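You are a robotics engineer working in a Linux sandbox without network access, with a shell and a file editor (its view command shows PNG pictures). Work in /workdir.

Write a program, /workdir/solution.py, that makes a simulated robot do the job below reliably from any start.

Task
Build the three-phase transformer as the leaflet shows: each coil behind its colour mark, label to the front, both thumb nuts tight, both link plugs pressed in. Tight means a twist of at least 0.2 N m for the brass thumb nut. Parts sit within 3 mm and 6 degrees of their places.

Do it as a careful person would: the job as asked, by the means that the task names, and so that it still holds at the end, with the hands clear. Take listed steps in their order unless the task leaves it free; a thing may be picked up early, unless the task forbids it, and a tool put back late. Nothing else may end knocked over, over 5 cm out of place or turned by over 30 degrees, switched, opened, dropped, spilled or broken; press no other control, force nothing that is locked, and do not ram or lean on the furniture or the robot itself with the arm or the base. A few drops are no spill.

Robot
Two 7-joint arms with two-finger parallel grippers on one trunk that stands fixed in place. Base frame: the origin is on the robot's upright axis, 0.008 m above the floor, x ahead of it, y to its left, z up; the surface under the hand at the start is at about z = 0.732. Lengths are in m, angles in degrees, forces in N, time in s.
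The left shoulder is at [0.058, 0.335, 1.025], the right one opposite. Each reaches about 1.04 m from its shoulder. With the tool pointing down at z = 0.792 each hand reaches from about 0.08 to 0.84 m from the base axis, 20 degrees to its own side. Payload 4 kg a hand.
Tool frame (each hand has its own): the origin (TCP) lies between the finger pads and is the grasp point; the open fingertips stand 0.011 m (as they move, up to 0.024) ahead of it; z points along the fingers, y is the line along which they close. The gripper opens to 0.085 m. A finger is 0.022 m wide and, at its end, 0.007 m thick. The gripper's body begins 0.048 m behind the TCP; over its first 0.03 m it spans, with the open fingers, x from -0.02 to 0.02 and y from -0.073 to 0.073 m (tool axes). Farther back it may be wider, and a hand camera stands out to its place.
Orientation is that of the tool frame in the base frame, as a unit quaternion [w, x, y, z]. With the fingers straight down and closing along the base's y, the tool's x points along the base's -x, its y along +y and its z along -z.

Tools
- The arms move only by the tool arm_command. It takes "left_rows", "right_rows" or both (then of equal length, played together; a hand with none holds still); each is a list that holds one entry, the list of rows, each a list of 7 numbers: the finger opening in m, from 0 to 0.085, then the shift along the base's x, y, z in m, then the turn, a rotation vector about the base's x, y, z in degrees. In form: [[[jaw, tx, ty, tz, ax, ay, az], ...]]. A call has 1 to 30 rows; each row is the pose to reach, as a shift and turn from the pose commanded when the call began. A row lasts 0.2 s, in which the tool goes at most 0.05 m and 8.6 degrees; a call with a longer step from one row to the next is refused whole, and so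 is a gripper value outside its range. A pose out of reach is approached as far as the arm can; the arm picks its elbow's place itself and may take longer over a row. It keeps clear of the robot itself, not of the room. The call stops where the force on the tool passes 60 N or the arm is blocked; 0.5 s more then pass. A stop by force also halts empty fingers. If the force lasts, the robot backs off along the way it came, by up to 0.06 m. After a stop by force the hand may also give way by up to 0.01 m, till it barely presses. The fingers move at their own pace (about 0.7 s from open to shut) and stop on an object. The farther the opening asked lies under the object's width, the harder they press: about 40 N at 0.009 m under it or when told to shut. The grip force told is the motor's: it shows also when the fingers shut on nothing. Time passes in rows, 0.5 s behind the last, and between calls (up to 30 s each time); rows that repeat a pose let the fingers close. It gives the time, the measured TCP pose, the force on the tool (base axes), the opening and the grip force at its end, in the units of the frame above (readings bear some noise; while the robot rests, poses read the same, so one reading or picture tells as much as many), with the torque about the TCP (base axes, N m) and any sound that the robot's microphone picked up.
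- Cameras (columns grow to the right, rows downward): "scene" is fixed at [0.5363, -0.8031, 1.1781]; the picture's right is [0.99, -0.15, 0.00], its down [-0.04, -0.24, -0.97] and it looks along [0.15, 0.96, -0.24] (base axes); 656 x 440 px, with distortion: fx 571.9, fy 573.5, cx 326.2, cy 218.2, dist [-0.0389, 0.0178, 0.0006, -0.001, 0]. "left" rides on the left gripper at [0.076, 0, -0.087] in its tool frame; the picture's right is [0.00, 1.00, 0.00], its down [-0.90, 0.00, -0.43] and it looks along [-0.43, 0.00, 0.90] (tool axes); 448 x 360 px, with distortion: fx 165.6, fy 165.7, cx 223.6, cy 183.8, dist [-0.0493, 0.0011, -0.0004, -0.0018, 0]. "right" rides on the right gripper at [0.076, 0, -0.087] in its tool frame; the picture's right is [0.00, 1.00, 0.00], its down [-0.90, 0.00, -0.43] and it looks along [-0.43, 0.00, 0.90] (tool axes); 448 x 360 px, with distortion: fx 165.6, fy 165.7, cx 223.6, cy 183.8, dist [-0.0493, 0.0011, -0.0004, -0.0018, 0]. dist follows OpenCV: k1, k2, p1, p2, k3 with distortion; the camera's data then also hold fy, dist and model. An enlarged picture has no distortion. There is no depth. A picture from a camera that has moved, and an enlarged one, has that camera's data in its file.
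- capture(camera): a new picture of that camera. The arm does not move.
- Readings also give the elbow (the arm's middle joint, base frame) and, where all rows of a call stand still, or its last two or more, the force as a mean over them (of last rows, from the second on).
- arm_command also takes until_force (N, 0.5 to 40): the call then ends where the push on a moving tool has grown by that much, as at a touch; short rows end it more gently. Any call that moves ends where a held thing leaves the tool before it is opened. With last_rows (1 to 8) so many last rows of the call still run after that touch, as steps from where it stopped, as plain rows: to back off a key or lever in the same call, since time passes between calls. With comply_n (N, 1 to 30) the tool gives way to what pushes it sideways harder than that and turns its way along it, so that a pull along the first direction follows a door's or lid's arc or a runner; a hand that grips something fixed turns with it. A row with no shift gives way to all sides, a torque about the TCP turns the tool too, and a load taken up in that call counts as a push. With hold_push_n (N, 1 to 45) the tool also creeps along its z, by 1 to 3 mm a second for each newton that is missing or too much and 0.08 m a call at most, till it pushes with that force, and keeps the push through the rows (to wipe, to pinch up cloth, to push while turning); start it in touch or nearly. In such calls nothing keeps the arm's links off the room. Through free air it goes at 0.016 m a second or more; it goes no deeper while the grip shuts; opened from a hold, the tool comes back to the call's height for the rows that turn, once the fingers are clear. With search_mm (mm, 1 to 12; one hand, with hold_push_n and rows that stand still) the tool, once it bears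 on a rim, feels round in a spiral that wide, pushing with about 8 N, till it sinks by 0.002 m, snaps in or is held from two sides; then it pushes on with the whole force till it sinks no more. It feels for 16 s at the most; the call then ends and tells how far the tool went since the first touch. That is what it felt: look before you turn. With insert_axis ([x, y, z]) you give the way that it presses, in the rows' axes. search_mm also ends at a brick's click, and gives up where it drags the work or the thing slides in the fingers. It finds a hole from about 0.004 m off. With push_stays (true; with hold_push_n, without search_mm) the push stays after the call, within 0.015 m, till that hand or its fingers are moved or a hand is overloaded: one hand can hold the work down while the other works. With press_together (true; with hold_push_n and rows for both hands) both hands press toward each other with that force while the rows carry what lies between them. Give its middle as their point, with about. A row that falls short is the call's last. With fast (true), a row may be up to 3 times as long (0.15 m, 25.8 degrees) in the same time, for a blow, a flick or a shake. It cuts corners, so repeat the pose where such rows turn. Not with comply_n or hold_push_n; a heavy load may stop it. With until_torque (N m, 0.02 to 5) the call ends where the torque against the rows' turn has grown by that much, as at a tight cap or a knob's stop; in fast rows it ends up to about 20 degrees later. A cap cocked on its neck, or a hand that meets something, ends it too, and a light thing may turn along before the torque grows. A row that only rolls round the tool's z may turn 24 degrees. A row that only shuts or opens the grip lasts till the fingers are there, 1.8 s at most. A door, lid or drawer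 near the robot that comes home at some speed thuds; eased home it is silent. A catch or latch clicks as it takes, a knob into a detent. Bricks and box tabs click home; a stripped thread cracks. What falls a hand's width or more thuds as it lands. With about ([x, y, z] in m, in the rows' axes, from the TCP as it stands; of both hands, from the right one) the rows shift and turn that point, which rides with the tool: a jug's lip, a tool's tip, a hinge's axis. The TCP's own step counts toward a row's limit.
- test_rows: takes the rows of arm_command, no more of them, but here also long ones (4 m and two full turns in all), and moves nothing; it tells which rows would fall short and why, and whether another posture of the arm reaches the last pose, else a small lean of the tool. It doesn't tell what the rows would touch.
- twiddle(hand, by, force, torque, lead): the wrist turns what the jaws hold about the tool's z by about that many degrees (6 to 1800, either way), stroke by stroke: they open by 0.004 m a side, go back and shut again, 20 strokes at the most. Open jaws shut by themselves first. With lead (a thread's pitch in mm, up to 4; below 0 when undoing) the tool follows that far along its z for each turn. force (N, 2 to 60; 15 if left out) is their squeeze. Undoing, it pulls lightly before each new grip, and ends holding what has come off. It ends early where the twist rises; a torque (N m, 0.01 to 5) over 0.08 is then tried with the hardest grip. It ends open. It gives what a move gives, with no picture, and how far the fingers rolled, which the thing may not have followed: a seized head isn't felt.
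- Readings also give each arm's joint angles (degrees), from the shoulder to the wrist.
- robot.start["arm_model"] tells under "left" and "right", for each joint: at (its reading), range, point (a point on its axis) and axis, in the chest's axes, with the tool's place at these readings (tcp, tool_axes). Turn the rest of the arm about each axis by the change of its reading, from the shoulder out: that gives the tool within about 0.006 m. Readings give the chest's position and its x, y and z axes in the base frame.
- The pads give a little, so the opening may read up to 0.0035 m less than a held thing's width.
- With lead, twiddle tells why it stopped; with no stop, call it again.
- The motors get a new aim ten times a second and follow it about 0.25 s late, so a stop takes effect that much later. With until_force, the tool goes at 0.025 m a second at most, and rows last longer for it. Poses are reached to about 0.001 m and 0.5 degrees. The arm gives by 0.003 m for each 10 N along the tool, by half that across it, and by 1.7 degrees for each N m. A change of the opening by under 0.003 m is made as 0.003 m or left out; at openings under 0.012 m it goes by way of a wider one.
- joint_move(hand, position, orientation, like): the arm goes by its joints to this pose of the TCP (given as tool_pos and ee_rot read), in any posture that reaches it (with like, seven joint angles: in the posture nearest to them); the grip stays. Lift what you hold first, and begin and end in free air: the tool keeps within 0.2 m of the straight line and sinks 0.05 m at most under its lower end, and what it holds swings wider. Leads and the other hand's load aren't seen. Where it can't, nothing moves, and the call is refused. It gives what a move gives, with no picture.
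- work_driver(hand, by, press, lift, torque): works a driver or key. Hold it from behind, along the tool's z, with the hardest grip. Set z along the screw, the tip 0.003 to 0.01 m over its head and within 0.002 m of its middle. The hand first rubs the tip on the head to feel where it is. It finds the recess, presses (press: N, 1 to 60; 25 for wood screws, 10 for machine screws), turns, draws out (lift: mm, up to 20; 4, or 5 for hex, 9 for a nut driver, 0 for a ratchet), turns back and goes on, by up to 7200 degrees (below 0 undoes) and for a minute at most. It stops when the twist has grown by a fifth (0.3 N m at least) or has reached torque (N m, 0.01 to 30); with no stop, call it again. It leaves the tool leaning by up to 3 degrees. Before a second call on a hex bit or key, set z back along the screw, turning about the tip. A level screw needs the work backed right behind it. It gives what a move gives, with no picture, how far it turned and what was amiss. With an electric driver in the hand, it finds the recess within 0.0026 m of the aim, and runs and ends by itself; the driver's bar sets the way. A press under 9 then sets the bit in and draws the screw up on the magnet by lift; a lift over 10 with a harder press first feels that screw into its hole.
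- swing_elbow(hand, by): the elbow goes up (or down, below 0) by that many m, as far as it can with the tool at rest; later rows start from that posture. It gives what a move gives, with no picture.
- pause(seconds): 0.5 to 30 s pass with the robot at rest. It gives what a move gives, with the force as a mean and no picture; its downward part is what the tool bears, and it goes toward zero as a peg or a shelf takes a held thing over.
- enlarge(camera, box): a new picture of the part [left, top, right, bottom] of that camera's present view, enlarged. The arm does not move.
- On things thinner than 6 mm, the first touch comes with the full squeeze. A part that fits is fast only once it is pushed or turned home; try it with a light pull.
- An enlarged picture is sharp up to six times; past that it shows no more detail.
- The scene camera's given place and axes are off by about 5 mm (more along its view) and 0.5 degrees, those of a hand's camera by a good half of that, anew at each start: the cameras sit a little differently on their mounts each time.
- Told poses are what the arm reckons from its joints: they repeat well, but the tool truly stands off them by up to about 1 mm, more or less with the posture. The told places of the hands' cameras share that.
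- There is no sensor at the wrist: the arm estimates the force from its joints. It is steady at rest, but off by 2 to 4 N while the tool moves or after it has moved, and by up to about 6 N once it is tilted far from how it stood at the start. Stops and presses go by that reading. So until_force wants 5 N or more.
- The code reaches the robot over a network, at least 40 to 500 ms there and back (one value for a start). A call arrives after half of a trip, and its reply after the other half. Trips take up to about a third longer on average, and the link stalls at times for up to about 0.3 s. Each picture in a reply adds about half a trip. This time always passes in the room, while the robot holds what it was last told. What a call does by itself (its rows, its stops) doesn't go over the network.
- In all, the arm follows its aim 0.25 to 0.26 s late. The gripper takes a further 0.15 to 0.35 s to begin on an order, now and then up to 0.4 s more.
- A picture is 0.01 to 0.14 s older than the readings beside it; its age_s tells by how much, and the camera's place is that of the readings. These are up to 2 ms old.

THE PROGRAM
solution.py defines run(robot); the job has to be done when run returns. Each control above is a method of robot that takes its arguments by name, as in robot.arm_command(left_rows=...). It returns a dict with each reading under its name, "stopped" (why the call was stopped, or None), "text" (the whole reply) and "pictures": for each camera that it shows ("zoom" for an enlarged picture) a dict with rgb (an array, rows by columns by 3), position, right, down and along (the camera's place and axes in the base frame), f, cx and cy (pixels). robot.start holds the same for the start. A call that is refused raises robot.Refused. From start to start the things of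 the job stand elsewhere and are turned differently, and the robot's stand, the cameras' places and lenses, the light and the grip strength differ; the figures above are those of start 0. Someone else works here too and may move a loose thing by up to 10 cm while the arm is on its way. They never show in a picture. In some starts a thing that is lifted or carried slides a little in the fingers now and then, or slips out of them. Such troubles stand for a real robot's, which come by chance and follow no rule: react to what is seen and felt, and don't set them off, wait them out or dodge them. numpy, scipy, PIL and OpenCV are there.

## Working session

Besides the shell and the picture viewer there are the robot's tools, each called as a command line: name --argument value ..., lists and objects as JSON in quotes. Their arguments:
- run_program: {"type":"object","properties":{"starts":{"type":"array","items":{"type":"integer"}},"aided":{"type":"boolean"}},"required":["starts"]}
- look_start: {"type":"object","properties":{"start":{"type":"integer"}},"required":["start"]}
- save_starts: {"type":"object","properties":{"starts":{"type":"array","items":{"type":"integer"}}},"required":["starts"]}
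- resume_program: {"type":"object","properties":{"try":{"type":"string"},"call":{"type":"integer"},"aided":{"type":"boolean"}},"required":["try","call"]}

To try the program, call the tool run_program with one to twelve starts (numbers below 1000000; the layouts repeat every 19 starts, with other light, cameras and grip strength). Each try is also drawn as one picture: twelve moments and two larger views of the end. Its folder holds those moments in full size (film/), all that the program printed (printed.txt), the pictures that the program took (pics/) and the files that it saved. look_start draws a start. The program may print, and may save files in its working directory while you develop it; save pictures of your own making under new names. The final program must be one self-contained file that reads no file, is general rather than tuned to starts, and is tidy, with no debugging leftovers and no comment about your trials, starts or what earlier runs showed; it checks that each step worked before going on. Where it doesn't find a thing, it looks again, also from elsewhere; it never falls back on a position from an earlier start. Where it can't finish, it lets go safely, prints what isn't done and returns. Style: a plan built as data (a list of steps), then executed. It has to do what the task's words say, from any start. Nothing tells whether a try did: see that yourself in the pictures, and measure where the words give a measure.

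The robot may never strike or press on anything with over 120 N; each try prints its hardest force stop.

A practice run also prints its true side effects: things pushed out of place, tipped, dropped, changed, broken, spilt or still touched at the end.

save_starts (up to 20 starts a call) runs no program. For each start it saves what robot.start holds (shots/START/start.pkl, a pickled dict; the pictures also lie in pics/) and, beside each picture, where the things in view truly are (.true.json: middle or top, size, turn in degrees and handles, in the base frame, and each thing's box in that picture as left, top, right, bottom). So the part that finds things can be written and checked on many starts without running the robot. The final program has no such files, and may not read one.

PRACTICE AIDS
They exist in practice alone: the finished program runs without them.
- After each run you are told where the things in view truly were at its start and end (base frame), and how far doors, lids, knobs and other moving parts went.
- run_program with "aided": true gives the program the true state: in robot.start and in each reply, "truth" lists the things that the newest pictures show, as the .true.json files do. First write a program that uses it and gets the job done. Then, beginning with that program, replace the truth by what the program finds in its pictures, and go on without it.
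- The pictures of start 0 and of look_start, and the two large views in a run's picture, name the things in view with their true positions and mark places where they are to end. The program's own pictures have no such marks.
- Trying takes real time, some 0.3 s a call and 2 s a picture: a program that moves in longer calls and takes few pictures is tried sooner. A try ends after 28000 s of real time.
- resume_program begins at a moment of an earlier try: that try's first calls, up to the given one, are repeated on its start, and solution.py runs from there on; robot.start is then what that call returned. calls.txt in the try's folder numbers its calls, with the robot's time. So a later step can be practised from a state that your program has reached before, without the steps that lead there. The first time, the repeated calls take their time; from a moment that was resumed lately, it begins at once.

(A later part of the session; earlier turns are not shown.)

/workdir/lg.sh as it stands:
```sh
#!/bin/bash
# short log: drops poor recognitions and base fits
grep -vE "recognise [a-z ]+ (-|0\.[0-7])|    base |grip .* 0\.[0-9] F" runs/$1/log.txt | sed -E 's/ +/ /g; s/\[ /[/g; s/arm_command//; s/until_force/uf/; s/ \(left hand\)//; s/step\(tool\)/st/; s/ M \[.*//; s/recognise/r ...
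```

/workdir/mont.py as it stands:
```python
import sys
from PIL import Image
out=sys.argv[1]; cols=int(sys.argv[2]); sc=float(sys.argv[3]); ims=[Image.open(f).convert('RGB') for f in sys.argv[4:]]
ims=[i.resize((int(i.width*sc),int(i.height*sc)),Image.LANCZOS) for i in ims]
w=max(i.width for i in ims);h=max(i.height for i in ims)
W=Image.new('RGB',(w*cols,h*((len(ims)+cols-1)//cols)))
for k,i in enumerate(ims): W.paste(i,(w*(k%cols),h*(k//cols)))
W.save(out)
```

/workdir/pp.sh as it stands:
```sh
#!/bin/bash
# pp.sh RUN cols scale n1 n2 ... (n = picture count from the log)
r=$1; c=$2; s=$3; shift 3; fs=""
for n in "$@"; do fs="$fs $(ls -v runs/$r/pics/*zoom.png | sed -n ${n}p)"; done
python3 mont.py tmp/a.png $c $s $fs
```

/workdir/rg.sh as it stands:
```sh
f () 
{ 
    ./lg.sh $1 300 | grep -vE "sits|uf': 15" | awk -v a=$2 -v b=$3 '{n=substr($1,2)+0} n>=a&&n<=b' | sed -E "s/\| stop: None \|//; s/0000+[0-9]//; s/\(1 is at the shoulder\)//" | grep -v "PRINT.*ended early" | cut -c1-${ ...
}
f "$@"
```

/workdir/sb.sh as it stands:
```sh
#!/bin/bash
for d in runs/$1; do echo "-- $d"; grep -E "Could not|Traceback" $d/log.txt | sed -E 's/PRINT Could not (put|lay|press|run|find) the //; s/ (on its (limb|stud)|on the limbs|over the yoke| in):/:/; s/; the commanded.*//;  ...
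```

run_program --starts '[1,2,4,6,12,13,9,16]' --aided true

```text
start 1: the program ran to its end; ended at 1965 s after 959 calls; force stops 0; side effects: tf yoke was dropped, not set down; tf coil red was dropped, not set down; tf coil yellow was dropped, not set down; tf clamp was dropped, not set down; picture: runs/036_start1/film.png
truly, at the start (base frame, m): yellow coil middle [0.565, 0.49, 0.776], turned -94.0 degrees; green coil middle [0.657, 0.499, 0.776], turned -124.0 degrees; red coil middle [0.456, 0.418, 0.776], turned -103.0 degrees; iron yoke middle [0.577, 0.649, 0.762], turned 105.0 degrees; clamp bar middle [0.708, 0.245, 0.757], turned -95.0 degrees; brass thumb nut middle [0.618, 0.068, 0.758], turned 151.0 degrees; link plug middle [0.513, 0.058, 0.776], turned -87.0 degrees; brass thumb nut middle [0.715, 0.044, 0.758], turned -89.0 degrees; link plug middle [0.563, 0.061, 0.776], turned -87.0 degrees; blue plug-in relay middle [0.517, -0.185, 0.77], turned -79.0 degrees; orange plug-in relay middle [0.588, -0.181, 0.77], turned -97.0 degrees; fuse cartridge middle [0.661, -0.177, 0.775], turned -87.0 degrees; orange plug-in relay middle [0.513, -0.121, 0.77], turned -93.0 degrees; burnt coil middle [0.604, -0.838, 0.767], turned -79.0 degrees; blue plug-in relay middle [0.585, -0.117, 0.77], turned -82.0 degrees; porcelain fuse cap middle [0.734, -0.173, 0.77], turned -87.0 degrees
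truly, at the end (base frame, m): yellow coil middle [0.568, 0.309, 0.814], turned -87.0 degrees; green coil middle [0.572, 0.247, 0.814], turned -86.0 degrees; red coil middle [0.575, 0.185, 0.814], turned -87.0 degrees; iron yoke middle [0.573, 0.246, 0.856], turned -87.0 degrees; clamp bar middle [0.573, 0.246, 0.865], turned 93.0 degrees; brass thumb nut middle [0.567, 0.344, 0.887], turned -87.0 degrees; link plug middle [0.52, 0.182, 0.773], turned 158.0 degrees; brass thumb nut middle [0.578, 0.15, 0.887], turned -162.0 degrees; link plug middle [0.501, 0.269, 0.786], turned -87.0 degrees; transformer base middle [0.552, 0.246, 0.817], turned -87.0 degrees; green practice plug middle [0.098, 0.685, 0.756], turned 3.0 degrees; blue plug-in relay middle [0.517, -0.185, 0.77], turned -79.0 degrees
FAILED ['press the right link plug in']
[959 p245 t1964] PRINT The transformer is built. | setbacks 21 real 2456

start 2: the program ran to its end; ended at 1483 s after 796 calls; force stops 0; side effects: tf coil red was dropped, not set down; tf clamp was dropped, not set down; tf nut1 was dropped, not set down; tf coil yellow was dropped, not set down; tf nut0 was dropped, not set down; picture: runs/036_start2/film.png
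truly, at the start (base frame, m): yellow coil middle [0.639, 0.477, 0.762], turned 94.0 degrees; green coil middle [0.733, 0.428, 0.762], turned -131.0 degrees; red coil middle [0.549, 0.483, 0.762], turned -109.0 degrees; iron yoke middle [0.658, 0.592, 0.748], turned -33.0 degrees; clamp bar middle [0.73, 0.236, 0.743], turned -110.0 degrees; brass thumb nut middle [0.633, 0.072, 0.744], turned -95.0 degrees; link plug middle [0.535, 0.077, 0.762], turned -90.0 degrees; brass thumb nut middle [0.73, 0.045, 0.744], turned -76.0 degrees; link plug middle [0.585, 0.077, 0.762], turned -90.0 degrees; transformer base middle [0.586, 0.262, 0.803], turned -90.0 degrees
truly, at the end (base frame, m): yellow coil middle [0.607, 0.324, 0.8], turned -91.0 degrees; green coil middle [0.607, 0.262, 0.8], turned -91.0 degrees; red coil middle [0.606, 0.2, 0.8], turned -91.0 degrees; iron yoke middle [0.607, 0.262, 0.842], turned -90.0 degrees; clamp bar middle [0.607, 0.262, 0.851], turned -90.0 degrees; brass thumb nut middle [0.607, 0.359, 0.873], turned 141.0 degrees; link plug middle [0.537, 0.29, 0.772], turned 89.0 degrees; brass thumb nut middle [0.606, 0.165, 0.873], turned 132.0 degrees; link plug middle [0.537, 0.235, 0.772], turned 89.0 degrees; green practice plug middle [0.161, 0.729, 0.742], turned 0.0 degrees; transformer base middle [0.586, 0.262, 0.803], turned -91.0 degrees
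FAILED None
[796 p216 t1483] PRINT The transformer is built. | setbacks 12 real 2009

start 4: the program ran to its end; ended at 1650 s after 840 calls; force stops 0; side effects: tf clamp was dropped, not set down; tf coil red was dropped, not set down; tf coil green was dropped, not set down; picture: runs/036_start4/film.png
truly, at the start (base frame, m): yellow coil middle [0.568, 0.449, 0.758], turned -78.0 degrees; green coil middle [0.648, 0.486, 0.758], turned -143.0 degrees; red coil middle [0.41, 0.31, 0.758], turned -75.0 degrees; iron yoke middle [0.511, 0.577, 0.744], turned -137.0 degrees; clamp bar middle [0.722, 0.287, 0.74], turned -90.0 degrees; brass thumb nut middle [0.753, 0.115, 0.74], turned -179.0 degrees; link plug middle [0.532, 0.07, 0.759], turned -84.0 degrees; brass thumb nut middle [0.641, 0.04, 0.74], turned -77.0 degrees; link plug middle [0.582, 0.075, 0.759], turned -84.0 degrees; blue plug-in relay middle [0.549, -0.173, 0.753], turned -76.0 degrees; transformer base middle [0.562, 0.259, 0.8], turned -84.0 degrees; orange plug-in relay middle [0.62, -0.165, 0.753], turned -94.0 degrees; burnt coil middle [0.67, -0.82, 0.749], turned -76.0 degrees
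truly, at the end (base frame, m): yellow coil middle [0.574, 0.323, 0.796], turned -84.0 degrees; green coil middle [0.582, 0.261, 0.796], turned -84.0 degrees; red coil middle [0.588, 0.2, 0.796], turned -83.0 degrees; iron yoke middle [0.582, 0.262, 0.838], turned 96.0 degrees; clamp bar middle [0.582, 0.261, 0.848], turned -84.0 degrees; brass thumb nut middle [0.571, 0.358, 0.869], turned -144.0 degrees; link plug middle [0.515, 0.227, 0.769], turned 96.0 degrees; brass thumb nut middle [0.592, 0.165, 0.869], turned -77.0 degrees; link plug middle [0.509, 0.281, 0.769], turned -84.0 degrees; transformer base middle [0.562, 0.259, 0.8], turned -84.0 degrees
FAILED None
[840 p222 t1650] PRINT The transformer is built. | setbacks 13 real 2145

start 6: the program ran to its end; ended at 1834 s after 964 calls; force stops 0; side effects: tf coil yellow was dropped, not set down; tf yoke was dropped, not set down; tf coil green was dropped, not set down; tf coil red was dropped, not set down; picture: runs/036_start6/film.png
truly, at the start (base frame, m): yellow coil middle [0.608, 0.406, 0.766], turned -88.0 degrees; green coil middle [0.748, 0.409, 0.766], turned -119.0 degrees; red coil middle [0.468, 0.422, 0.766], turned -86.0 degrees; iron yoke middle [0.387, 0.371, 0.752], turned 83.0 degrees; clamp bar middle [0.742, 0.209, 0.747], turned 63.0 degrees; brass thumb nut middle [0.64, 0.067, 0.748], turned -79.0 degrees; link plug middle [0.535, 0.027, 0.766], turned -88.0 degrees; brass thumb nut middle [0.622, -0.029, 0.748], turned -63.0 degrees; link plug middle [0.585, 0.028, 0.766], turned -88.0 degrees; green terminal block middle [0.529, -0.087, 0.755], turned -82.0 degrees; orange plug-in relay middle [0.531, -0.153, 0.76], turned -94.0 degrees;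 blue plug-in relay middle [0.532, -0.217, 0.76], turned -80.0 degrees; orange terminal block middle [0.601, -0.084, 0.755], turned -95.0 degrees; blue plug-in relay middle [0.603, -0.15, 0.76], turned -83.0 degrees; orange plug-in relay middle [0.604, -0.214, 0.76], turned -98.0 degrees; fuse cartridge middle [0.674, -0.084, 0.765], turned -88.0 degrees
truly, at the end (base frame, m): yellow coil middle [0.599, 0.276, 0.804], turned -88.0 degrees; green coil middle [0.601, 0.214, 0.804], turned -88.0 degrees; red coil middle [0.602, 0.152, 0.804], turned -87.0 degrees; iron yoke middle [0.6, 0.213, 0.846], turned 92.0 degrees; clamp bar middle [0.6, 0.213, 0.855], turned -88.0 degrees; link plug middle [0.529, 0.238, 0.776], turned 92.0 degrees; brass thumb nut middle [0.603, 0.117, 0.877], turned -112.0 degrees; link plug middle [0.531, 0.184, 0.776], turned 92.0 degrees; green practice plug middle [0.137, 0.665, 0.746], turned 2.0 degrees; blue plug-in relay middle [0.532, -0.217, 0.76], turned -80.0 degrees
FAILED None
[964 p267 t1834] PRINT The transformer is built. | setbacks 14 real 2389

start 12: the program ran to its end; ended at 4521 s after 2147 calls; force stops 0; side effects: rb cap2 was pushed out of place; tf coil red was dropped, not set down; tf nut1 was dropped, not set down; tf clamp was dropped, not set down; picture: runs/036_start12/film.png
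truly, at the start (base frame, m): yellow coil middle [0.631, 0.465, 0.758], turned -72.0 degrees; green coil middle [0.769, 0.428, 0.758], turned -27.0 degrees; red coil middle [0.513, 0.473, 0.758], turned -71.0 degrees; iron yoke middle [0.605, 0.586, 0.744], turned -146.0 degrees; clamp bar middle [0.819, 0.225, 0.739], turned -63.0 degrees; brass thumb nut middle [0.701, 0.106, 0.74], turned -86.0 degrees; link plug middle [0.6, 0.112, 0.758], turned -83.0 degrees; brass thumb nut middle [0.765, 0.075, 0.74], turned 153.0 degrees; link plug middle [0.649, 0.118, 0.758], turned -83.0 degrees; transformer base middle [0.628, 0.302, 0.799], turned -83.0 degrees
truly, at the end (base frame, m): yellow coil middle [0.641, 0.366, 0.796], turned -83.0 degrees; green coil middle [0.648, 0.304, 0.796], turned -83.0 degrees; red coil middle [0.588, 0.369, 0.774], turned -83.0 degrees; iron yoke middle [0.647, 0.308, 0.838], turned 97.0 degrees; clamp bar middle [0.428, 0.231, 0.739], turned -43.0 degrees; brass thumb nut middle [0.636, 0.4, 0.869], turned -143.0 degrees; link plug middle [0.425, 0.449, 0.738], turned -143.0 degrees; brass thumb nut middle [0.887, 0.015, 0.74], turned 49.0 degrees; link plug middle [0.581, 0.269, 0.769], turned -83.0 degrees; green practice plug middle [0.147, 0.713, 0.738], turned 7.0 degrees
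FAILED ['put the red coil on its limb', 'lay the yoke on the limbs', 'put the clamp bar over the yoke', 'put the right thumb nut on its stud', 'press the left link plug in']
[2147 p581 t4521] PRINT The transformer is built. | setbacks 40 real 4286

start 13: the program ran to its end; ended at 1811 s after 842 calls; force stops 0; side effects: tf yoke was dropped, not set down; tf coil yellow was dropped, not set down; tf coil red was dropped, not set down; tf nut0 was dropped, not set down; picture: runs/036_start13/film.png
truly, at the start (base frame, m): yellow coil middle [0.587, 0.461, 0.763], turned -79.0 degrees; green coil middle [0.726, 0.49, 0.763], turned -77.0 degrees; red coil middle [0.508, 0.463, 0.763], turned -93.0 degrees; iron yoke middle [0.389, 0.419, 0.749], turned -38.0 degrees; clamp bar middle [0.726, 0.331, 0.745], turned -63.0 degrees; brass thumb nut middle [0.758, 0.108, 0.745], turned -107.0 degrees; link plug middle [0.551, 0.06, 0.764], turned -85.0 degrees; brass thumb nut middle [0.678, 0.01, 0.745], turned -81.0 degrees; link plug middle [0.601, 0.064, 0.764], turned -85.0 degrees; blue plug-in relay middle [0.563, -0.183, 0.758], turned -77.0 degrees; orange plug-in relay middle [0.635, -0.177, 0.758], turned -95.0 degrees; transformer base middle [0.584, 0.248, 0.805], turned -85.0 degrees; orange plug-in relay middle [0.557, -0.119, 0.758], turned -91.0 degrees; fuse cartridge middle [0.707, -0.17, 0.762], turned -85.0 degrees
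truly, at the end (base frame, m): yellow coil middle [0.599, 0.312, 0.801], turned -85.0 degrees; green coil middle [0.604, 0.251, 0.801], turned -85.0 degrees; red coil middle [0.609, 0.188, 0.801], turned -85.0 degrees; iron yoke middle [0.605, 0.25, 0.844], turned -85.0 degrees; clamp bar middle [0.604, 0.25, 0.853], turned -85.0 degrees; brass thumb nut middle [0.595, 0.347, 0.874], turned -24.0 degrees; link plug middle [0.547, 0.179, 0.759], turned -172.0 degrees; brass thumb nut middle [0.613, 0.154, 0.874], turned 166.0 degrees; link plug middle [0.532, 0.27, 0.774], turned -85.0 degrees; green practice plug middle [0.114, 0.672, 0.744], turned 5.0 degrees; transformer base middle [0.584, 0.248, 0.805], turned -85.0 degrees
FAILED ['press the right link plug in']
[842 p239 t1810] PRINT The transformer is built. | setbacks 19 real 2267

start 9: the program ran to its end; ended at 2633 s after 1244 calls; force stops 0; side effects: tf nut0 was dropped, not set down; tf coil red was dropped, not set down; tf yoke was dropped, not set down; picture: runs/036_start9/film.png
truly, at the start (base frame, m): yellow coil middle [0.594, 0.419, 0.773], turned -78.0 degrees; green coil middle [0.722, 0.356, 0.773], turned -85.0 degrees; red coil middle [0.465, 0.379, 0.773], turned 40.0 degrees; iron yoke middle [0.699, 0.5, 0.759], turned 13.0 degrees; clamp bar middle [0.693, 0.144, 0.754], turned -91.0 degrees; brass thumb nut middle [0.64, -0.001, 0.755], turned -99.0 degrees; link plug middle [0.523, 0.016, 0.773], turned -89.0 degrees; brass thumb nut middle [0.746, 0.027, 0.755], turned -107.0 degrees; link plug middle [0.573, 0.017, 0.773], turned -89.0 degrees; blue plug-in relay middle [0.517, -0.227, 0.767], turned -81.0 degrees; transformer base middle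 [0.57, 0.202, 0.814], turned -89.0 degrees; orange plug-in relay middle [0.589, -0.226, 0.767], turned -99.0 degrees
truly, at the end (base frame, m): yellow coil middle [0.589, 0.264, 0.811], turned -92.0 degrees; green coil middle [0.591, 0.202, 0.811], turned -89.0 degrees; red coil middle [0.592, 0.14, 0.811], turned -89.0 degrees; iron yoke middle [0.591, 0.202, 0.853], turned -89.0 degrees; clamp bar middle [0.591, 0.202, 0.862], turned -89.0 degrees; brass thumb nut middle [0.592, 0.105, 0.884], turned -70.0 degrees; link plug middle [0.52, 0.228, 0.783], turned -89.0 degrees; brass thumb nut middle [0.589, 0.299, 0.884], turned 158.0 degrees; link plug middle [0.52, 0.174, 0.784], turned -89.0 degrees; green practice plug middle [0.135, 0.66, 0.753], turned 1.0 degrees; blue plug-in relay middle [0.517, -0.227, 0.767], turned -81.0 degrees
FAILED None
[1244 p360 t2633] PRINT The transformer is built. | setbacks 17 real 3099

start 16: the program ran to its end; ended at 1480 s after 700 calls; force stops 0; side effects: tf coil yellow was dropped, not set down; tf nut1 was dropped, not set down; tf yoke was dropped, not set down; tf coil red was dropped, not set down; tf nut0 was dropped, not set down; picture: runs/036_start16/film.png
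truly, at the start (base frame, m): yellow coil middle [0.557, 0.652, 0.76], turned 2.0 degrees; green coil middle [0.702, 0.672, 0.76], turned -37.0 degrees; red coil middle [0.367, 0.494, 0.76], turned -101.0 degrees; iron yoke middle [0.423, 0.686, 0.746], turned -167.0 degrees; clamp bar middle [0.708, 0.501, 0.742], turned 73.0 degrees; brass thumb nut middle [0.652, 0.243, 0.742], turned -93.0 degrees; link plug middle [0.546, 0.241, 0.761], turned -79.0 degrees; brass thumb nut middle [0.739, 0.287, 0.742], turned -136.0 degrees; link plug middle [0.595, 0.25, 0.761], turned -79.0 degrees; orange plug-in relay middle [0.569, 0.063, 0.755], turned -85.0 degrees; blue plug-in relay middle [0.581, 0.0, 0.755], turned -71.0 degrees; green terminal block middle [0.557, 0.128, 0.749], turned -73.0 degrees; transformer base middle [0.56, 0.432, 0.802], turned -79.0 degrees; blue plug-in relay middle [0.64, 0.076, 0.755], turned -74.0 degrees; orange plug-in relay middle [0.652, 0.013, 0.755], turned -89.0 degrees; orange terminal block middle [0.627, 0.141, 0.749], turned -86.0 degrees
truly, at the end (base frame, m): yellow coil middle [0.568, 0.496, 0.798], turned -79.0 degrees; green coil middle [0.579, 0.436, 0.798], turned -79.0 degrees; red coil middle [0.591, 0.375, 0.798], turned -79.0 degrees; iron yoke middle [0.581, 0.436, 0.841], turned 101.0 degrees; clamp bar middle [0.58, 0.436, 0.85], turned 101.0 degrees; brass thumb nut middle [0.562, 0.531, 0.871], turned 176.0 degrees; link plug middle [0.506, 0.449, 0.772], turned -79.0 degrees; link plug middle [0.517, 0.396, 0.771], turned 101.0 degrees; transformer base middle [0.56, 0.432, 0.802], turned -79.0 degrees
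FAILED None
[700 p196 t1480] PRINT The transformer is built. | setbacks 10 real 1944
```

```bash
cd /workdir; ./sb.sh '036_*' 140 | grep -v "TEST DROP"
```

```text
-- runs/036_start1
[91 p26] yellow coil: the fingers met something on their way to the yellow coil
[109 p29] yellow coil: MEE (row 8 : the held thing left the tool
[234 p61] green coil: MEE (row 14 : the held thing left the tool
[355 p94] red coil: MEE (row 14 : the held thing left the tool
[432 p115] yoke: MEE (row 5 : the held thing left the tool
[578 p147] clamp bar: the clamp bar doesn't come to sit in its place
[674 p169] left nut: MEE (row 7 : the held thing left the tool
[897 p229] right plug in: there is no way to take the plug
    x5
-- runs/036_start12
[111 p30] yellow coil: MEE (row 8 : the force on the tool changed by as much as was asked
[273 p74] green coil: MEE (row 19 : the held thing left the tool
[395 p107] red coil: the fingers met something on their way to the red coil
    x5
[491 p131] yoke: the fingers met something on their way to the iron yoke
[664 p175] yoke: the iron yoke doesn't come to sit in its place
    x4
[1001 p255] clamp bar: the clamp bar doesn't go down to its seat
    x5
[1342 p376] left nut: MEE (row 20 : the held thing left the tool
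    x2
[1487 p416] right nut: the fingers missed the nut
[1562 p437] right nut: the nut has moved
    x4
[1664 p456] left plug in: MEE (row 9 : the held thing left the tool
[1684 p461] left plug in: the fingers missed the plug
[1739 p476] left plug in: MEE (row 6 : the force on the tool changed by as much as was asked
    x2
[1952 p530] left plug in: the plug doesn't come to sit in its place
[1997 p540] right plug in: MEE (row 3 : the held thing left the tool
    x2
-- runs/036_start13
[99 p28] yellow coil: MEE (row 5 : the held thing left the tool
[266 p74] red coil: MEE (row 6 : the held thing left the tool
[412 p114] left nut: MEE (row 7 : the held thing left the tool
[496 p138] right nut: MEE (row 5 : the held thing left the tool
[585 p161] left plug in: the fingers missed the plug
[711 p201] right plug in: no loose plug is in sight
[780 p223] right plug in: there is no way to take the plug
    x5
-- runs/036_start16
[228 p66] red coil: MEE (row 10 : the held thing left the tool
-- runs/036_start2
[364 p96] clamp bar: the clamp bar has moved
[427 p114] left nut: the nut has moved
[572 p155] right nut: MEE (row 9 : the held thing left the tool
-- runs/036_start4
[176 p48] green coil: MEE (row 5 : the held thing left the tool
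[398 p107] clamp bar: MEE (row 10 : the held thing left the tool
[769 p206] right plug in: MEE (row 9 : the held thing left the tool
    x2
-- runs/036_start6
[77 p20] yellow coil: MEE (row 21 : the held thing left the tool
    x2
[193 p53] yellow coil: the yellow coil has moved
[457 p131] yoke: MEE (row 5 : the held thing left the tool
[816 p229] left plug in: MEE (row 4 : the held thing left the tool
-- runs/036_start9
[73 p20] yellow coil: the fingers met something on their way to the yellow coil
    x2
[219 p60] green coil: the fingers met something on their way to the green coil
[366 p104] red coil: no loose red coil is in sight
    x3
[620 p184] red coil: the red coil has moved
[980 p291] right nut: no loose nut is in sight
```

```bash
cd /workdir && for r in 036_start1 036_start13; do echo == $r; ./lg.sh $r 150 | awk '/press the right/{f=1} f' | grep -vE "uf': 15|rec plug (0|1\.[01])" | head -36; done
```

```text
== 036_start1
[847 p218 t1735] ===== press the right plug in
[854 p220 t1745] rec plug 1.72 col 0.76 err [0.1 0.2 -0.9] dyaw 0 tilt 0/0
[854 p220 t1745] rec plug 1.72 col 0.76 err [0.1 0.2 -0.9] dyaw -180 tilt 0/0
[854 p220 t1745] leg left last tips [-0. -0. 13.] w 0.031 | pick lean 0 roll 35 tipped 180 | put lean 0 roll -162 1.8s
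[857 p221 t1755] fol plug 1.83 col 0.91 st [0.1 0.2 -0.8 0.1 0.1 -0.3] err [0.2 -0. -0.1] dyaw -180 tilt 0/0
[860 p221 t1762] grip 19.0 -> 30.9 45.8 F [-1.6 -0.5 -0.5]
[864 p221 t1771]  {} | stop: None | {'heard': 'thud'} [505.4 195.5 910.4] F [-1.2, -1.4, 0.1]
[864 p221 t1771] PRINT Could not press the right plug in: TEST DROP at [505.4 195.5 910.4]
[873 p223 t1783] rec plug 1.65 col 0.94 err [0.4 0. 0.4] dyaw -0 tilt 90/90
[873 p223 t1783] rec plug 1.65 col 0.94 err [0.3 0. 0.4] dyaw 180 tilt 90/90
[879 p225 t1800] fol plug 1.14 col 0.75 st [0.1 -0.7 -0. 0. -0. -0.1] err [0.6 0.6 0.5] dyaw -0 tilt 90/90
[879 p225 t1800] inspect plug 1.65 err [0.3 -0. 0.5] dyaw -1 tilt 91/90
[879 p225 t1800] leg NONE
[879 p225 t1800] shove [519.9 217.3 808.8] [509.6 178.7 808.8] part [520.3 184. 777.5] 0.9s
[883 p225 t1816]  {'uf': 10} | stop: None | [509.3 178.5 809.1] F [-0.5, -0.8, 0.7]
[891 p227 t1824] rec plug 1.78 col 0.94 err [0.2 0.1 -0.2] dyaw -180 tilt 89/90
[891 p227 t1824] rec plug 1.59 col 0.90 err [1.4 -0.4 -0.2] dyaw 1 tilt 90/90
[891 p227 t1824] rec plug 1.79 col 0.94 err [0.2 0.1 -0.2] dyaw 0 tilt 89/90
[897 p229 t1839] fol plug 1.45 col 0.89 st [-0.8 0.1 -0.2 0. 0. -0.2] err [-0.6 0.4 -0.1] dyaw 0 tilt 90/90
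[897 p229 t1839] inspect plug 1.70 err [0.2 0.1 -0.3] dyaw -0 tilt 91/90
[897 p229 t1839] leg NONE
[897 p229 t1839] PRINT Could not press the right plug in: there is no way to take the link plug
[905 p231 t1852] rec plug 1.70 col 0.93 err [0.3 0.1 -0.7] dyaw 0 tilt 89/90
[905 p231 t1852] rec plug 1.70 col 0.93 err [0.3 0.1 -0.7] dyaw -180 tilt 89/90
[911 p233 t1865] fol plug 1.44 col 0.90 st [-0. 0.2 -0.1 0. -0. 3.5] err [0.2 -0.1 -0.3] dyaw 176 tilt 90/90
[911 p233 t1865] inspect plug 1.70 err [0.3 0.1 -0.5] dyaw 180 tilt 91/90
[911 p233 t1865] leg NONE
[911 p233 t1865] PRINT Could not press the right plug in: there is no way to take the link plug
[919 p235 t1879] rec plug 1.74 col 0.93 err [0.3 -0. -0.2] dyaw 0 tilt 90/90
[919 p235 t1879] rec plug 1.74 col 0.93 err [0.2 -0. -0.2] dyaw -180 tilt 90/90
[925 p237 t1893] fol plug 1.44 col 0.89 st [-0.1 0.1 -0.1 0. 0. 3.4] err [0.2 0. -0.4] dyaw -3 tilt 90/90
[925 p237 t1893] inspect plug 1.72 err [0.3 0.1 -0.5] dyaw -0 tilt 91/90
[925 p237 t1893] leg NONE
[925 p237 t1893] PRINT Could not press the right plug in: there is no way to take the link plug
[933 p239 t1907] rec plug 1.74 col 0.94 err [0.3 0.2 -0.9] dyaw 0 tilt 90/90
[933 p239 t1907] rec plug 1.74 col 0.94 err [0.3 0.2 -0.9] dyaw -180 tilt 90/90
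== 036_start13
[619 p171 t1370] ===== press the right plug in
[626 p173 t1381] nothing at [575.8 62.2 747.5]
[632 p175 t1389] nothing at [557.9 -125.3 755.1]
[638 p177 t1405] nothing at [544. -126.6 755.1]
[644 p179 t1416] nothing at [626.3 -38.7 755.1]
[662 p185 t1445] survey
[669 p187 t1456] nothing at [635.3 -180.4 755.1]
[675 p189 t1470] nothing at [878.2 323.9 755.1]
[681 p191 t1484] nothing at [531.8 268.6 769.2]
[687 p193 t1497] nothing at [531.8 282.6 769.2]
[693 p195 t1507] nothing at [535.7 182.6 835.1]
[699 p197 t1515] nothing at [571.3 -118. 755.1]
[705 p199 t1529] nothing at [635.3 -180.4 755.1]
[711 p201 t1543] nothing at [875.3 289.5 755.1]
[711 p201 t1543] PRINT Could not press the right plug in: no loose link plug is in sight
[719 p203 t1561] nothing at [575.8 62.2 747.5]
[725 p205 t1568] nothing at [626.3 -38.7 755.1]
[731 p207 t1580] nothing at [880.7 362.3 755.1]
[737 p209 t1594] nothing at [627.6 -52.6 755.1]
[756 p215 t1627] survey
[762 p217 t1636] nothing at [924.5 388.4 755.1]
[768 p219 t1648] nothing at [938.9 253.2 755.1]
[774 p221 t1658] rec plug 1.74 col 0.93 err [-0.2 0.1 0.2] dyaw -0 tilt 78/79
[774 p221 t1658] rec plug 1.74 col 0.93 err [-0.2 0.1 0.2] dyaw 180 tilt 78/79
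[774 p221 t1658] rec plug 1.74 col 0.93 err [-0.1 0. 0.3] dyaw 180 tilt 79/79
[780 p223 t1674] fol plug 1.35 col 0.77 st [0.4 1.7 -1. 0. 0. 0.7] err [-0.1 -1.6 1.3] dyaw -1 tilt 90/79
[780 p223 t1674] inspect plug 1.68 err [0.1 0.1 0.3] dyaw -0 tilt 79/79
[780 p223 t1674] leg NONE
[780 p223 t1674] PRINT Could not press the right plug in: there is no way to take the link plug
[788 p225 t1688] rec plug 1.79 col 0.93 err [0. 0. -0.1] dyaw 180 tilt 79/79
[788 p225 t1688] rec plug 1.80 col 0.93 err [0. 0.1 -0.1] dyaw 180 tilt 79/79
[788 p225 t1688] rec plug 1.64 col 0.92 err [0.2 -1.3 1.1] dyaw 179 tilt 90/79
[794 p227 t1704] fol plug 1.28 col 0.73 st [0.5 1.5 -0.8 -0. 0. 0.8] err [0.2 -1.5 0.9] dyaw 179 tilt 90/79
[794 p227 t1704] inspect plug 1.66 err [0.2 0.1 0.2] dyaw 180 tilt 79/79
[794 p227 t1704] leg NONE
[794 p227 t1704] PRINT Could not press the right plug in: there is no way to take the link plug
```

```bash
cd /workdir && ./rg.sh 036_start12 345 415 150 | grep -vE "rec [a-z ]+ (0|1\.0)" | head -24; echo ...; ./rg.sh 036_start12 1440 1580 150 | grep -vE "rec [a-z ]+ (0|1\.0)" | head -36; echo ...;  ./rg.sh 036_start12 1664 1800 150 | grep -vE "rec [a-z ]+ (0|1\.[012])" | head -36; cat t14.py | head -40
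```

```text
[345 p92 t691] grip 40.0 -> 49.9 38.0 F [2.2 1.3 -0.4]
[350 p94 t698] fol green coil 1.64 col 0.72 st [-0.5 0. -0.3 -0. -0.1 -0.2] err [0.2 -0. -0.2] dyaw 0 tilt 0/0
[354 p97 t703] fol green coil 1.65 col 0.70 st [0. -0. -0.1 -0. -0. 0. ] err [0.1 0.3 -0.1] dyaw -0 tilt 0/0
[357 p98 t711]  {'uf': 8} | stop: row 17: TOUCH | [648.5 303. 802.4] F [0.0, 0.8, -1.4]
[357 p98 t711] sink 8 gap -0.1 [0. 0.8 -1.4]
[360 p99 t715] fol green coil 1.77 col 0.80 st [-0.1 -0.4 -0.2 -0. -0.1 0.2] err [0.8 -0.3 0.3] dyaw -0 tilt 0/0
[360 p99 t715] ===== put the red coil on its limb
[366 p101 t724] rec red coil 1.57 col 0.61 err [0.6 0.3 0.5] dyaw 0 tilt 0/0
[366 p101 t724] leg left last tips [0. -0. 12.3] w 0.052 | pick lean 0 roll -88 tipped 0 | put lean 0 roll -74 3.5s
[369 p102 t737] fol red coil 1.75 col 0.75 st [0.2 0.3 0.7 0.1 -0.1 -0.1] err [0.4 0. -0.2] dyaw 1 tilt 0/0
[372 p102 t745] grip 40.0 -> 49.9 39.0 F [1.9 0.4 1.2]
[376 p102 t752] PRINT Could not put the red coil on its limb: TEST DROP at [591.4 347.2 934.2]
[384 p104 t763] rec red coil 1.66 col 0.71 err [0.8 -0.2 -0.3] dyaw 0 tilt 90/90
[384 p104 t763] rec red coil 1.45 col 0.70 err [1.2 2.6 -4.5] dyaw 179 tilt 90/90
[390 p106 t784] fol red coil 0.96 col 0.57 st [0.2 -1.7 0.2 -0. -0. -0.3] err [1.1 1.7 -0. ] dyaw 0 tilt 90/90
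[390 p106 t784] inspect red coil 1.62 err [0.9 0. 0.2] dyaw -0 tilt 90/90
[390 p106 t784] leg left via [427.3 231.4 734.7] tilt 0 tips [0. -4.8 21.2] w 0.052 | pick lean 48 roll -11 tipped 0 | put lean 45 roll 51 5.0s
[393 p107 t800] fol red coil 1.54 col 0.67 st [-0.6 0.4 1.4 0.1 -0.1 -0. ] err [1.2 -1. -1.1] dyaw 0 tilt 90/90
[395 p107 t804]  {'uf': 8} | stop: row 8: TOUCH | [563.9 370.8 827.1] F [0.3, 2.0, 1.3]
[395 p107 t804] PRINT Could not put the red coil on its limb: the fingers met something on their way to the red coil
[403 p109 t816] rec red coil 1.62 col 0.72 err [0.7 -0.2 -0.6] dyaw 179 tilt 90/90
[403 p109 t816] rec red coil 1.61 col 0.74 err [0.8 0.4 -0.9] dyaw 179 tilt 90/90
[409 p111 t830] fol red coil 0.99 col 0.58 st [1. -3.2 0. 0. 0. -0.3] err [1.5 3.3 0.3] dyaw -0 tilt 90/90
[409 p111 t830] inspect red coil 1.62 err [0.7 0. 0.3] dyaw -1 tilt 90/90
...
[1442 p405 t2947] fol nut 1.81 col 1.00 st [-0.2 0.2 -0. 0.1 0.1 0. ] err [0.5 -0.4 -0.1] dyaw 70 tilt 0/0
[1445 p405 t2956] grip 14.0 -> 25.5 42.6 F [1.2 0.9 -0.6]
[1449 p405 t2962]  {}  {'heard': 'thud'} [751.4 92.2 878.5] F [2.0, 0.3, -1.0]
[1449 p405 t2962] PRINT Could not put the right nut on its stud: TEST DROP at [751.4 92.2 878.5]
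[1457 p407 t2971] nothing at [753.2 90.5 752.2]
[1475 p413 t3009] survey
[1481 p415 t3019] rec nut 1.47 col 0.74 err [0.6 -0.3 0.1] dyaw 108 tilt 0/0
[1481 p415 t3019] leg left last tips [-0. 4.3 16.1] w 0.026 | pick lean 55 roll -64 tipped 46 | put lean 53 roll 95 2.7s
[1484 p416 t3043] fol nut 1.48 col 0.59 st [-0.1 0.2 0.2 0. -0. 0. ] err [0.5 -0.4 -0. ] dyaw 153 tilt 0/0
[1487 p416 t3051] DISOWN nut err [0.5 -0.4 -0. ] dyaw 153 tilt 0/0
[1487 p416 t3051] PRINT Could not put the right nut on its stud: the fingers missed the thumb nut
[1495 p418 t3063] nothing at [568.9 40.8 740.2]
[1501 p420 t3083] nothing at [962.6 83.8 740.2]
[1507 p422 t3102] nothing at [982.5 86.2 740.2]
[1526 p428 t3146] survey
[1533 p430 t3156] rec nut 1.24 col 0.56 err [0.3 0.4 0. ] dyaw 38 tilt 0/0
[1533 p430 t3156] leg right last tips [0. -10.4 8.4] w 0.026 | pick lean 37 roll -176 tipped 30 | put lean 38 roll 129 2.5s
[1558 p436 t3228] mount right [-2.0, 2.72, -1.37, -0.15, 0.0, -0.15] base [628.5 302.3 732.2] -83.1 0.15
[1562 p437 t3239] fol nut 0.18 col -0.03 st [-2.6 -0.7 2.2 0.1 -0.1 -0.1] err [3.7 1.4 -0.1] dyaw 68 tilt 0/0
[1562 p437 t3239] PRINT Could not put the right nut on its stud: the thumb nut has moved
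[1574 p439 t3262] rec nut 1.25 col 0.54 err [0.3 0.5 -0.1] dyaw 158 tilt 0/0
[1574 p439 t3262] leg right last tips [-0. 7.1 12.3] w 0.026 | pick lean 34 roll -176 tipped 90 | put lean 30 roll 144 2.7s
[1580 p440 t3293] fol nut 0.20 col 0.01 st [-0.1 -0.1 0.1 0.2 0.1 -0.1] err [0.4 0.4 -0.2] dyaw -112 tilt 0/0
[1580 p440 t3293] PRINT Could not put the right nut on its stud: the thumb nut has moved
...
[1664 p456 t3513]  {} | stop: row 9: the held thing left the tool | [586.6 236.7 841.2] F [0.7, 0.9, -0.2]
[1672 p458 t3524] rec plug 1.81 col 0.94 err [0.4 0.2 -0.1] dyaw -0 tilt 75/76
[1672 p458 t3524] rec plug 1.80 col 0.94 err [0.4 0.2 -0. ] dyaw 180 tilt 75/76
[1672 p458 t3524] rec plug 1.81 col 0.94 err [0.4 0.2 -0.1] dyaw 180 tilt 75/76
[1678 p460 t3538] fol plug 1.43 col 0.91 st [-0.2 -0.1 -1. -0. -0. 0.8] err [0.2 0.2 1. ] dyaw 179 tilt 90/76
[1678 p460 t3538] inspect plug 1.72 err [0.4 0.1 0. ] dyaw 180 tilt 74/76
[1678 p460 t3538] leg left last tips [-0. 4.9 20.9] w 0.031 | pick lean 32 roll -66 tipped 165 | put lean 45 roll -171 3.6s
[1681 p461 t3549] fol plug 1.66 col 0.81 st [0.6 0.2 -0.2 0.2 0.6 -0.1] err [0.2 -0.4 0.4] dyaw -0 tilt 75/76
[1684 p461 t3557] grip 19.0 -> 33.1 42.5 F [2.4 1.8 -0.1]
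[1684 p461 t3557] PRINT Could not press the left plug in: the fingers missed the link plug
[1692 p463 t3569] rec plug 1.76 col 0.94 err [0.4 -0.4 0.1] dyaw 0 tilt 76/76
[1692 p463 t3569] rec plug 1.77 col 0.97 err [-3.1 9.6 2.6] dyaw -180 tilt 103/76
[1698 p465 t3584] fol plug 1.38 col 0.90 st [-0.1 -0.2 -0.4 -0. 0. -0.9] err [0.5 -0.1 0.7] dyaw -179 tilt 90/76
[1698 p465 t3584] inspect plug 1.68 err [0.5 -0.3 0.2] dyaw -180 tilt 76/76
[1698 p465 t3584] leg left via [436. 434.7 741.2] tilt 90 tips [0. -1.9 22.5] w 0.031 | pick lean 12 roll -60 tipped 168 | put lean 15 roll -72 3.4s
[1701 p466 t3593] fol plug 1.82 col 0.96 st [0.4 0.5 -0.4 -0.1 0. -0. ] err [0.1 -0.9 0.6] dyaw 0 tilt 76/76
[1704 p466 t3601] grip 19.0 -> 32.5 42.5 F [1.4 -0.1 0.5]
[1709 p468 t3609] fol plug 1.57 col 0.88 st [0.5 0.3 2.5 -2.9 1.5 1.8] err [0.6 0.2 -0.1] dyaw -1 tilt 92/92
[1711 p468 t3615]  {'uf': 6} | stop: row 12: TOUCH | [417.9 456.7 763.2] F [0.8, 0.4, -0.4]
[1719 p470 t3626] rec plug 1.64 col 0.96 err [1. -0.3 0.4] dyaw -180 tilt 90/90
[1719 p470 t3626] rec plug 1.64 col 0.96 err [0.9 -0.3 0.5] dyaw -180 tilt 90/90
[1719 p470 t3626] rec plug 1.63 col 0.96 err [0.9 -0.3 0.6] dyaw 0 tilt 90/90
[1719 p470 t3626] rec plug 1.65 col 0.96 err [1. -0.3 0.4] dyaw -180 tilt 90/90
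[1725 p472 t3643] fol plug 1.70 col 0.95 st [-0. 0. 0.3 0. -0. -0. ] err [0.8 -0.1 0.4] dyaw 180 tilt 90/90
[1725 p472 t3643] inspect plug 1.70 err [0.8 -0.1 0.4] dyaw 180 tilt 90/90
[1725 p472 t3643] leg left last tips [-0. 3.5 19.5] w 0.031 | pick lean 45 roll -72 tipped 180 | put lean 45 roll -171 3.6s
[1728 p473 t3654] fol plug 1.73 col 0.97 st [0.7 0.1 -0.3 0.1 0.1 0.2] err [0.9 -0.4 1.1] dyaw -0 tilt 90/90
[1731 p473 t3662] grip 19.0 -> 30.7 42.4 F [0. 0.1 -0.9]
[1737 p475 t3672] fol plug 1.66 col 0.75 st [-0.1 0.1 -0.2 -0.6 -0.5 -0.2] err [-0.7 -1. 0. ] dyaw 0 tilt 1/1
[1745 p478 t3686] fol plug 1.73 col 0.82 st [-0.3 -0. 0.5 0.1 0.3 -0.1] err [0. -0.1 0.2] dyaw 0 tilt 91/91
[1747 p478 t3692]  {'uf': 6} | stop: row 13: TOUCH | [414. 463. 759.5] F [-0.3, 1.1, 0.3]
[1755 p480 t3705] rec plug 1.68 col 0.96 err [0.2 -0.3 0.4] dyaw -180 tilt 90/90
[1755 p480 t3705] rec plug 1.68 col 0.96 err [0.2 -0.3 0.5] dyaw -180 tilt 90/90
[1755 p480 t3705] rec plug 1.68 col 0.96 err [0.2 -0.3 0.5] dyaw 0 tilt 90/90
[1755 p480 t3705] rec plug 1.68 col 0.96 err [0.2 -0.3 0.5] dyaw -180 tilt 90/90
[1761 p482 t3722] fol plug 1.74 col 0.95 st [-0. 0. -0.1 0. 0. 0. ] err [0.1 -0.2 0.8] dyaw 0 tilt 90/90
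from off import *
from multiprocessing import Pool
def f(n):
    d=pickle.load(open(n,'rb'))
    if len(d['views'])!=4: return
    d=undump(n); K=d['K']; call=int(n.split('_')[-2])
    rs=[pickle.load(open(g,'rb'))['result'] for g in glob.glob(n.rsplit('/',1)[0]+f'/rec_{call-4:04d}_*')]
    rs=[r for r in rs if apart(r[0],d['guess'])[0]<.04]
    if not rs: return
    g=best_fit(rs)
    r=settle(d['views'],K,[g[0]@m for m in [UPRIGHT]+K.similar],min(c[2] for c in corners(d['blockers'])),d['blockers'])
    m=apply(r[0],K.shape.middle); ts=[t for nm,l in d['truth'].items() if nm.endswith(K.name) for t in l]
    e=min([norm(m-t['centre']) for t in ts],default=9)
    return K.name,e<.008,round(r[1],2),n[5:].replace('/fol','').rsplit('_',1)[0]
cv2.setNumThreads(1)
fs=sorted(glob.glob('runs/02[4-7]_*/fol_*.pkl')+glob.glob('runs/019_*/fol_*.pkl'))
import os,collections
fs=[n for n in fs if os.path.getsize(n)>1.7e6]; cnt=collections.Counter(); R=[]
for n in fs:
    k=pickle.load(open(n,'rb'))['kind']; cnt[n.split('/')[1],k]+=1
    if cnt[n.split('/')[1],k]<=(8 if k=='thumb nut' else 2) and (r:=f(n)): R.append(r)
for k in sorted({r[0] for r in R}):
    for ok in (True,False):
        L=sorted((r[2],r[3]) for r in R if r[0]==k and r[1]==ok)
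        if L: print(k,ok,len(L),[(float(a),b) for a,b in (L[:4] if ok else L[-5:])])
```

```bash
cd /workdir && ./rg.sh 036_start12 405 480 150 | grep -E "leg|TOUCH"; ./rg.sh 036_start12 1580 1640 150 | grep -E "leg|TOUCH|fol"; grep "^\[1487" runs/036_start12/log.txt | head -1; ./pp.sh 036_start12 3 0.7 104 107 415 416 437 440; for r in "036_start1 80 92" "036_start9 60 100" "036_start9 205 220"; do ./rg.sh $r 150 | grep -E "leg|TOUCH|inspect|PRINT"; done
```

```text
[409 p111 t830] leg left via [427.3 231.4 734.7] tilt 0 tips [0. -4.2 20.6] w 0.052 | pick lean 55 roll 171 tipped 0 | put lean 38 roll -69 3.9s
[415 p112 t852]  {'uf': 8} | stop: row 8: TOUCH | [562.3 371.4 825.6] F [1.3, 0.1, 1.8]
[430 p116 t882] leg left via [427.3 231.4 734.7] tilt 0 tips [0. -5.9 22.6] w 0.052 | pick lean 35 roll 167 tipped 0 | put lean 60 roll -69 4.3s
[436 p117 t904]  {'uf': 8} | stop: row 10: TOUCH | [568.7 373.3 825. ] F [1.1, 0.0, 0.8]
[451 p121 t933] leg left via [427.3 231.4 734.7] tilt 0 tips [0. -4.8 21.2] w 0.052 | pick lean 49 roll -10 tipped 0 | put lean 45 roll 51 4.3s
[456 p122 t952]  {'uf': 8} | stop: row 8: TOUCH | [562.9 370.8 826.5] F [0.5, 0.7, 1.3]
[470 p126 t977] leg left via [427.3 231.4 734.7] tilt 0 tips [0. -4.2 20.6] w 0.052 | pick lean 55 roll 172 tipped 0 | put lean 38 roll -69 4.3s
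[476 p127 t1000]  {'uf': 8} | stop: row 9: TOUCH | [561.9 370.9 825.6] F [1.8, 2.5, 1.9]
[1580 p440 t3293] fol nut 0.20 col 0.01 st [-0.1 -0.1 0.1 0.2 0.1 -0.1] err [0.4 0.4 -0.2] dyaw -112 tilt 0/0
[1592 p442 t3317] leg right last tips [-0. 7.1 12.3] w 0.026 | pick lean 34 roll -174 tipped 165 | put lean 30 roll 144 2.2s
[1598 p443 t3346] fol nut 0.22 col 0.03 st [0.2 0.2 -0.1 0.2 0.1 -0.1] err [0.2 0.5 -0.5] dyaw -111 tilt 0/0
[1610 p445 t3370] leg right last tips [-0. 7.1 12.3] w 0.026 | pick lean 34 roll -175 tipped 165 | put lean 30 roll 144 2.3s
[1616 p446 t3400] fol nut 0.25 col 0.05 st [-0.3 -0.2 0.4 -0.1 0.5 0. ] err [0.7 0.5 -0.4] dyaw -112 tilt 0/0
[1633 p450 t3430] leg left last tips [-0. -0. 15.] w 0.031 | pick lean 0 roll 29 tipped 0 | put lean 0 roll -172 2.3s
[1636 p451 t3450] fol plug 1.87 col 0.90 st [0.1 -0.4 -1.1 0.1 0.1 0.2] err [0.3 0.1 0.8] dyaw 180 tilt 0/0
[1487 p416 t3051] grip 14.0 -> 14.5 0.1 F [ 1.4  2.4 -1.9]
[86 p25 t112] leg left last tips [0. 0. 26.] w 0.052 | pick lean 0 roll 9 tipped 0 | put lean 0 roll 96 0.4s
[91 p26 t126]  {'uf': 8} | stop: row 13: TOUCH | [634.8 565.6 819.6] F [-0.2, -0.8, 1.2]
[91 p26 t126] PRINT Could not put the yellow coil on its limb: the fingers met something on their way to the yellow coil
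[68 p19 t102] inspect yellow coil 1.58 err [0.5 0.1 -0.8] dyaw -0 tilt 90/90
[68 p19 t102] leg left via [341.8 117.5 774.7] tilt 90 tips [14.2 -0. 22.8] w 0.052 | pick lean 17 roll -3 tipped 0 | put lean 8 roll 8 6.9s
[73 p20 t122]  {'uf': 8} | stop: row 8: TOUCH | [556.8 351.5 824.2] F [0.4, -0.2, -0.2]
[73 p20 t122] PRINT Could not put the yellow coil on its limb: the fingers met something on their way to the yellow coil
[87 p24 t147] inspect yellow coil 1.59 err [0.6 1.2 -0.8] dyaw -1 tilt 90/90
[87 p24 t147] leg left via [390.9 105.1 774.7] tilt 90 tips [20.6 -0. 26. ] w 0.052 | pick lean 16 roll 176 tipped 0 | put lean 0 roll 38 7.2s
[93 p25 t171]  {'uf': 8} | stop: row 7: TOUCH | [564. 350.4 823.1] F [-0.6, -0.7, 3.0]
[93 p25 t171] PRINT Could not put the yellow coil on its limb: the fingers met something on their way to the yellow coil
[214 p59 t412] inspect green coil 1.49 err [0.1 0.8 -0.6] dyaw -0 tilt 20/20
[214 p59 t412] leg left last tips [0. 0. 26.] w 0.052 | pick lean 21 roll -76 tipped 0 | put lean 7 roll -75 0.3s
[219 p60 t427]  {'uf': 8} | stop: row 12: TOUCH | [677.7 282.4 821.7] F [-0.4, -0.4, 0.7]
[219 p60 t427] PRINT Could not put the green coil on its limb: the fingers met something on their way to the green coil
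```

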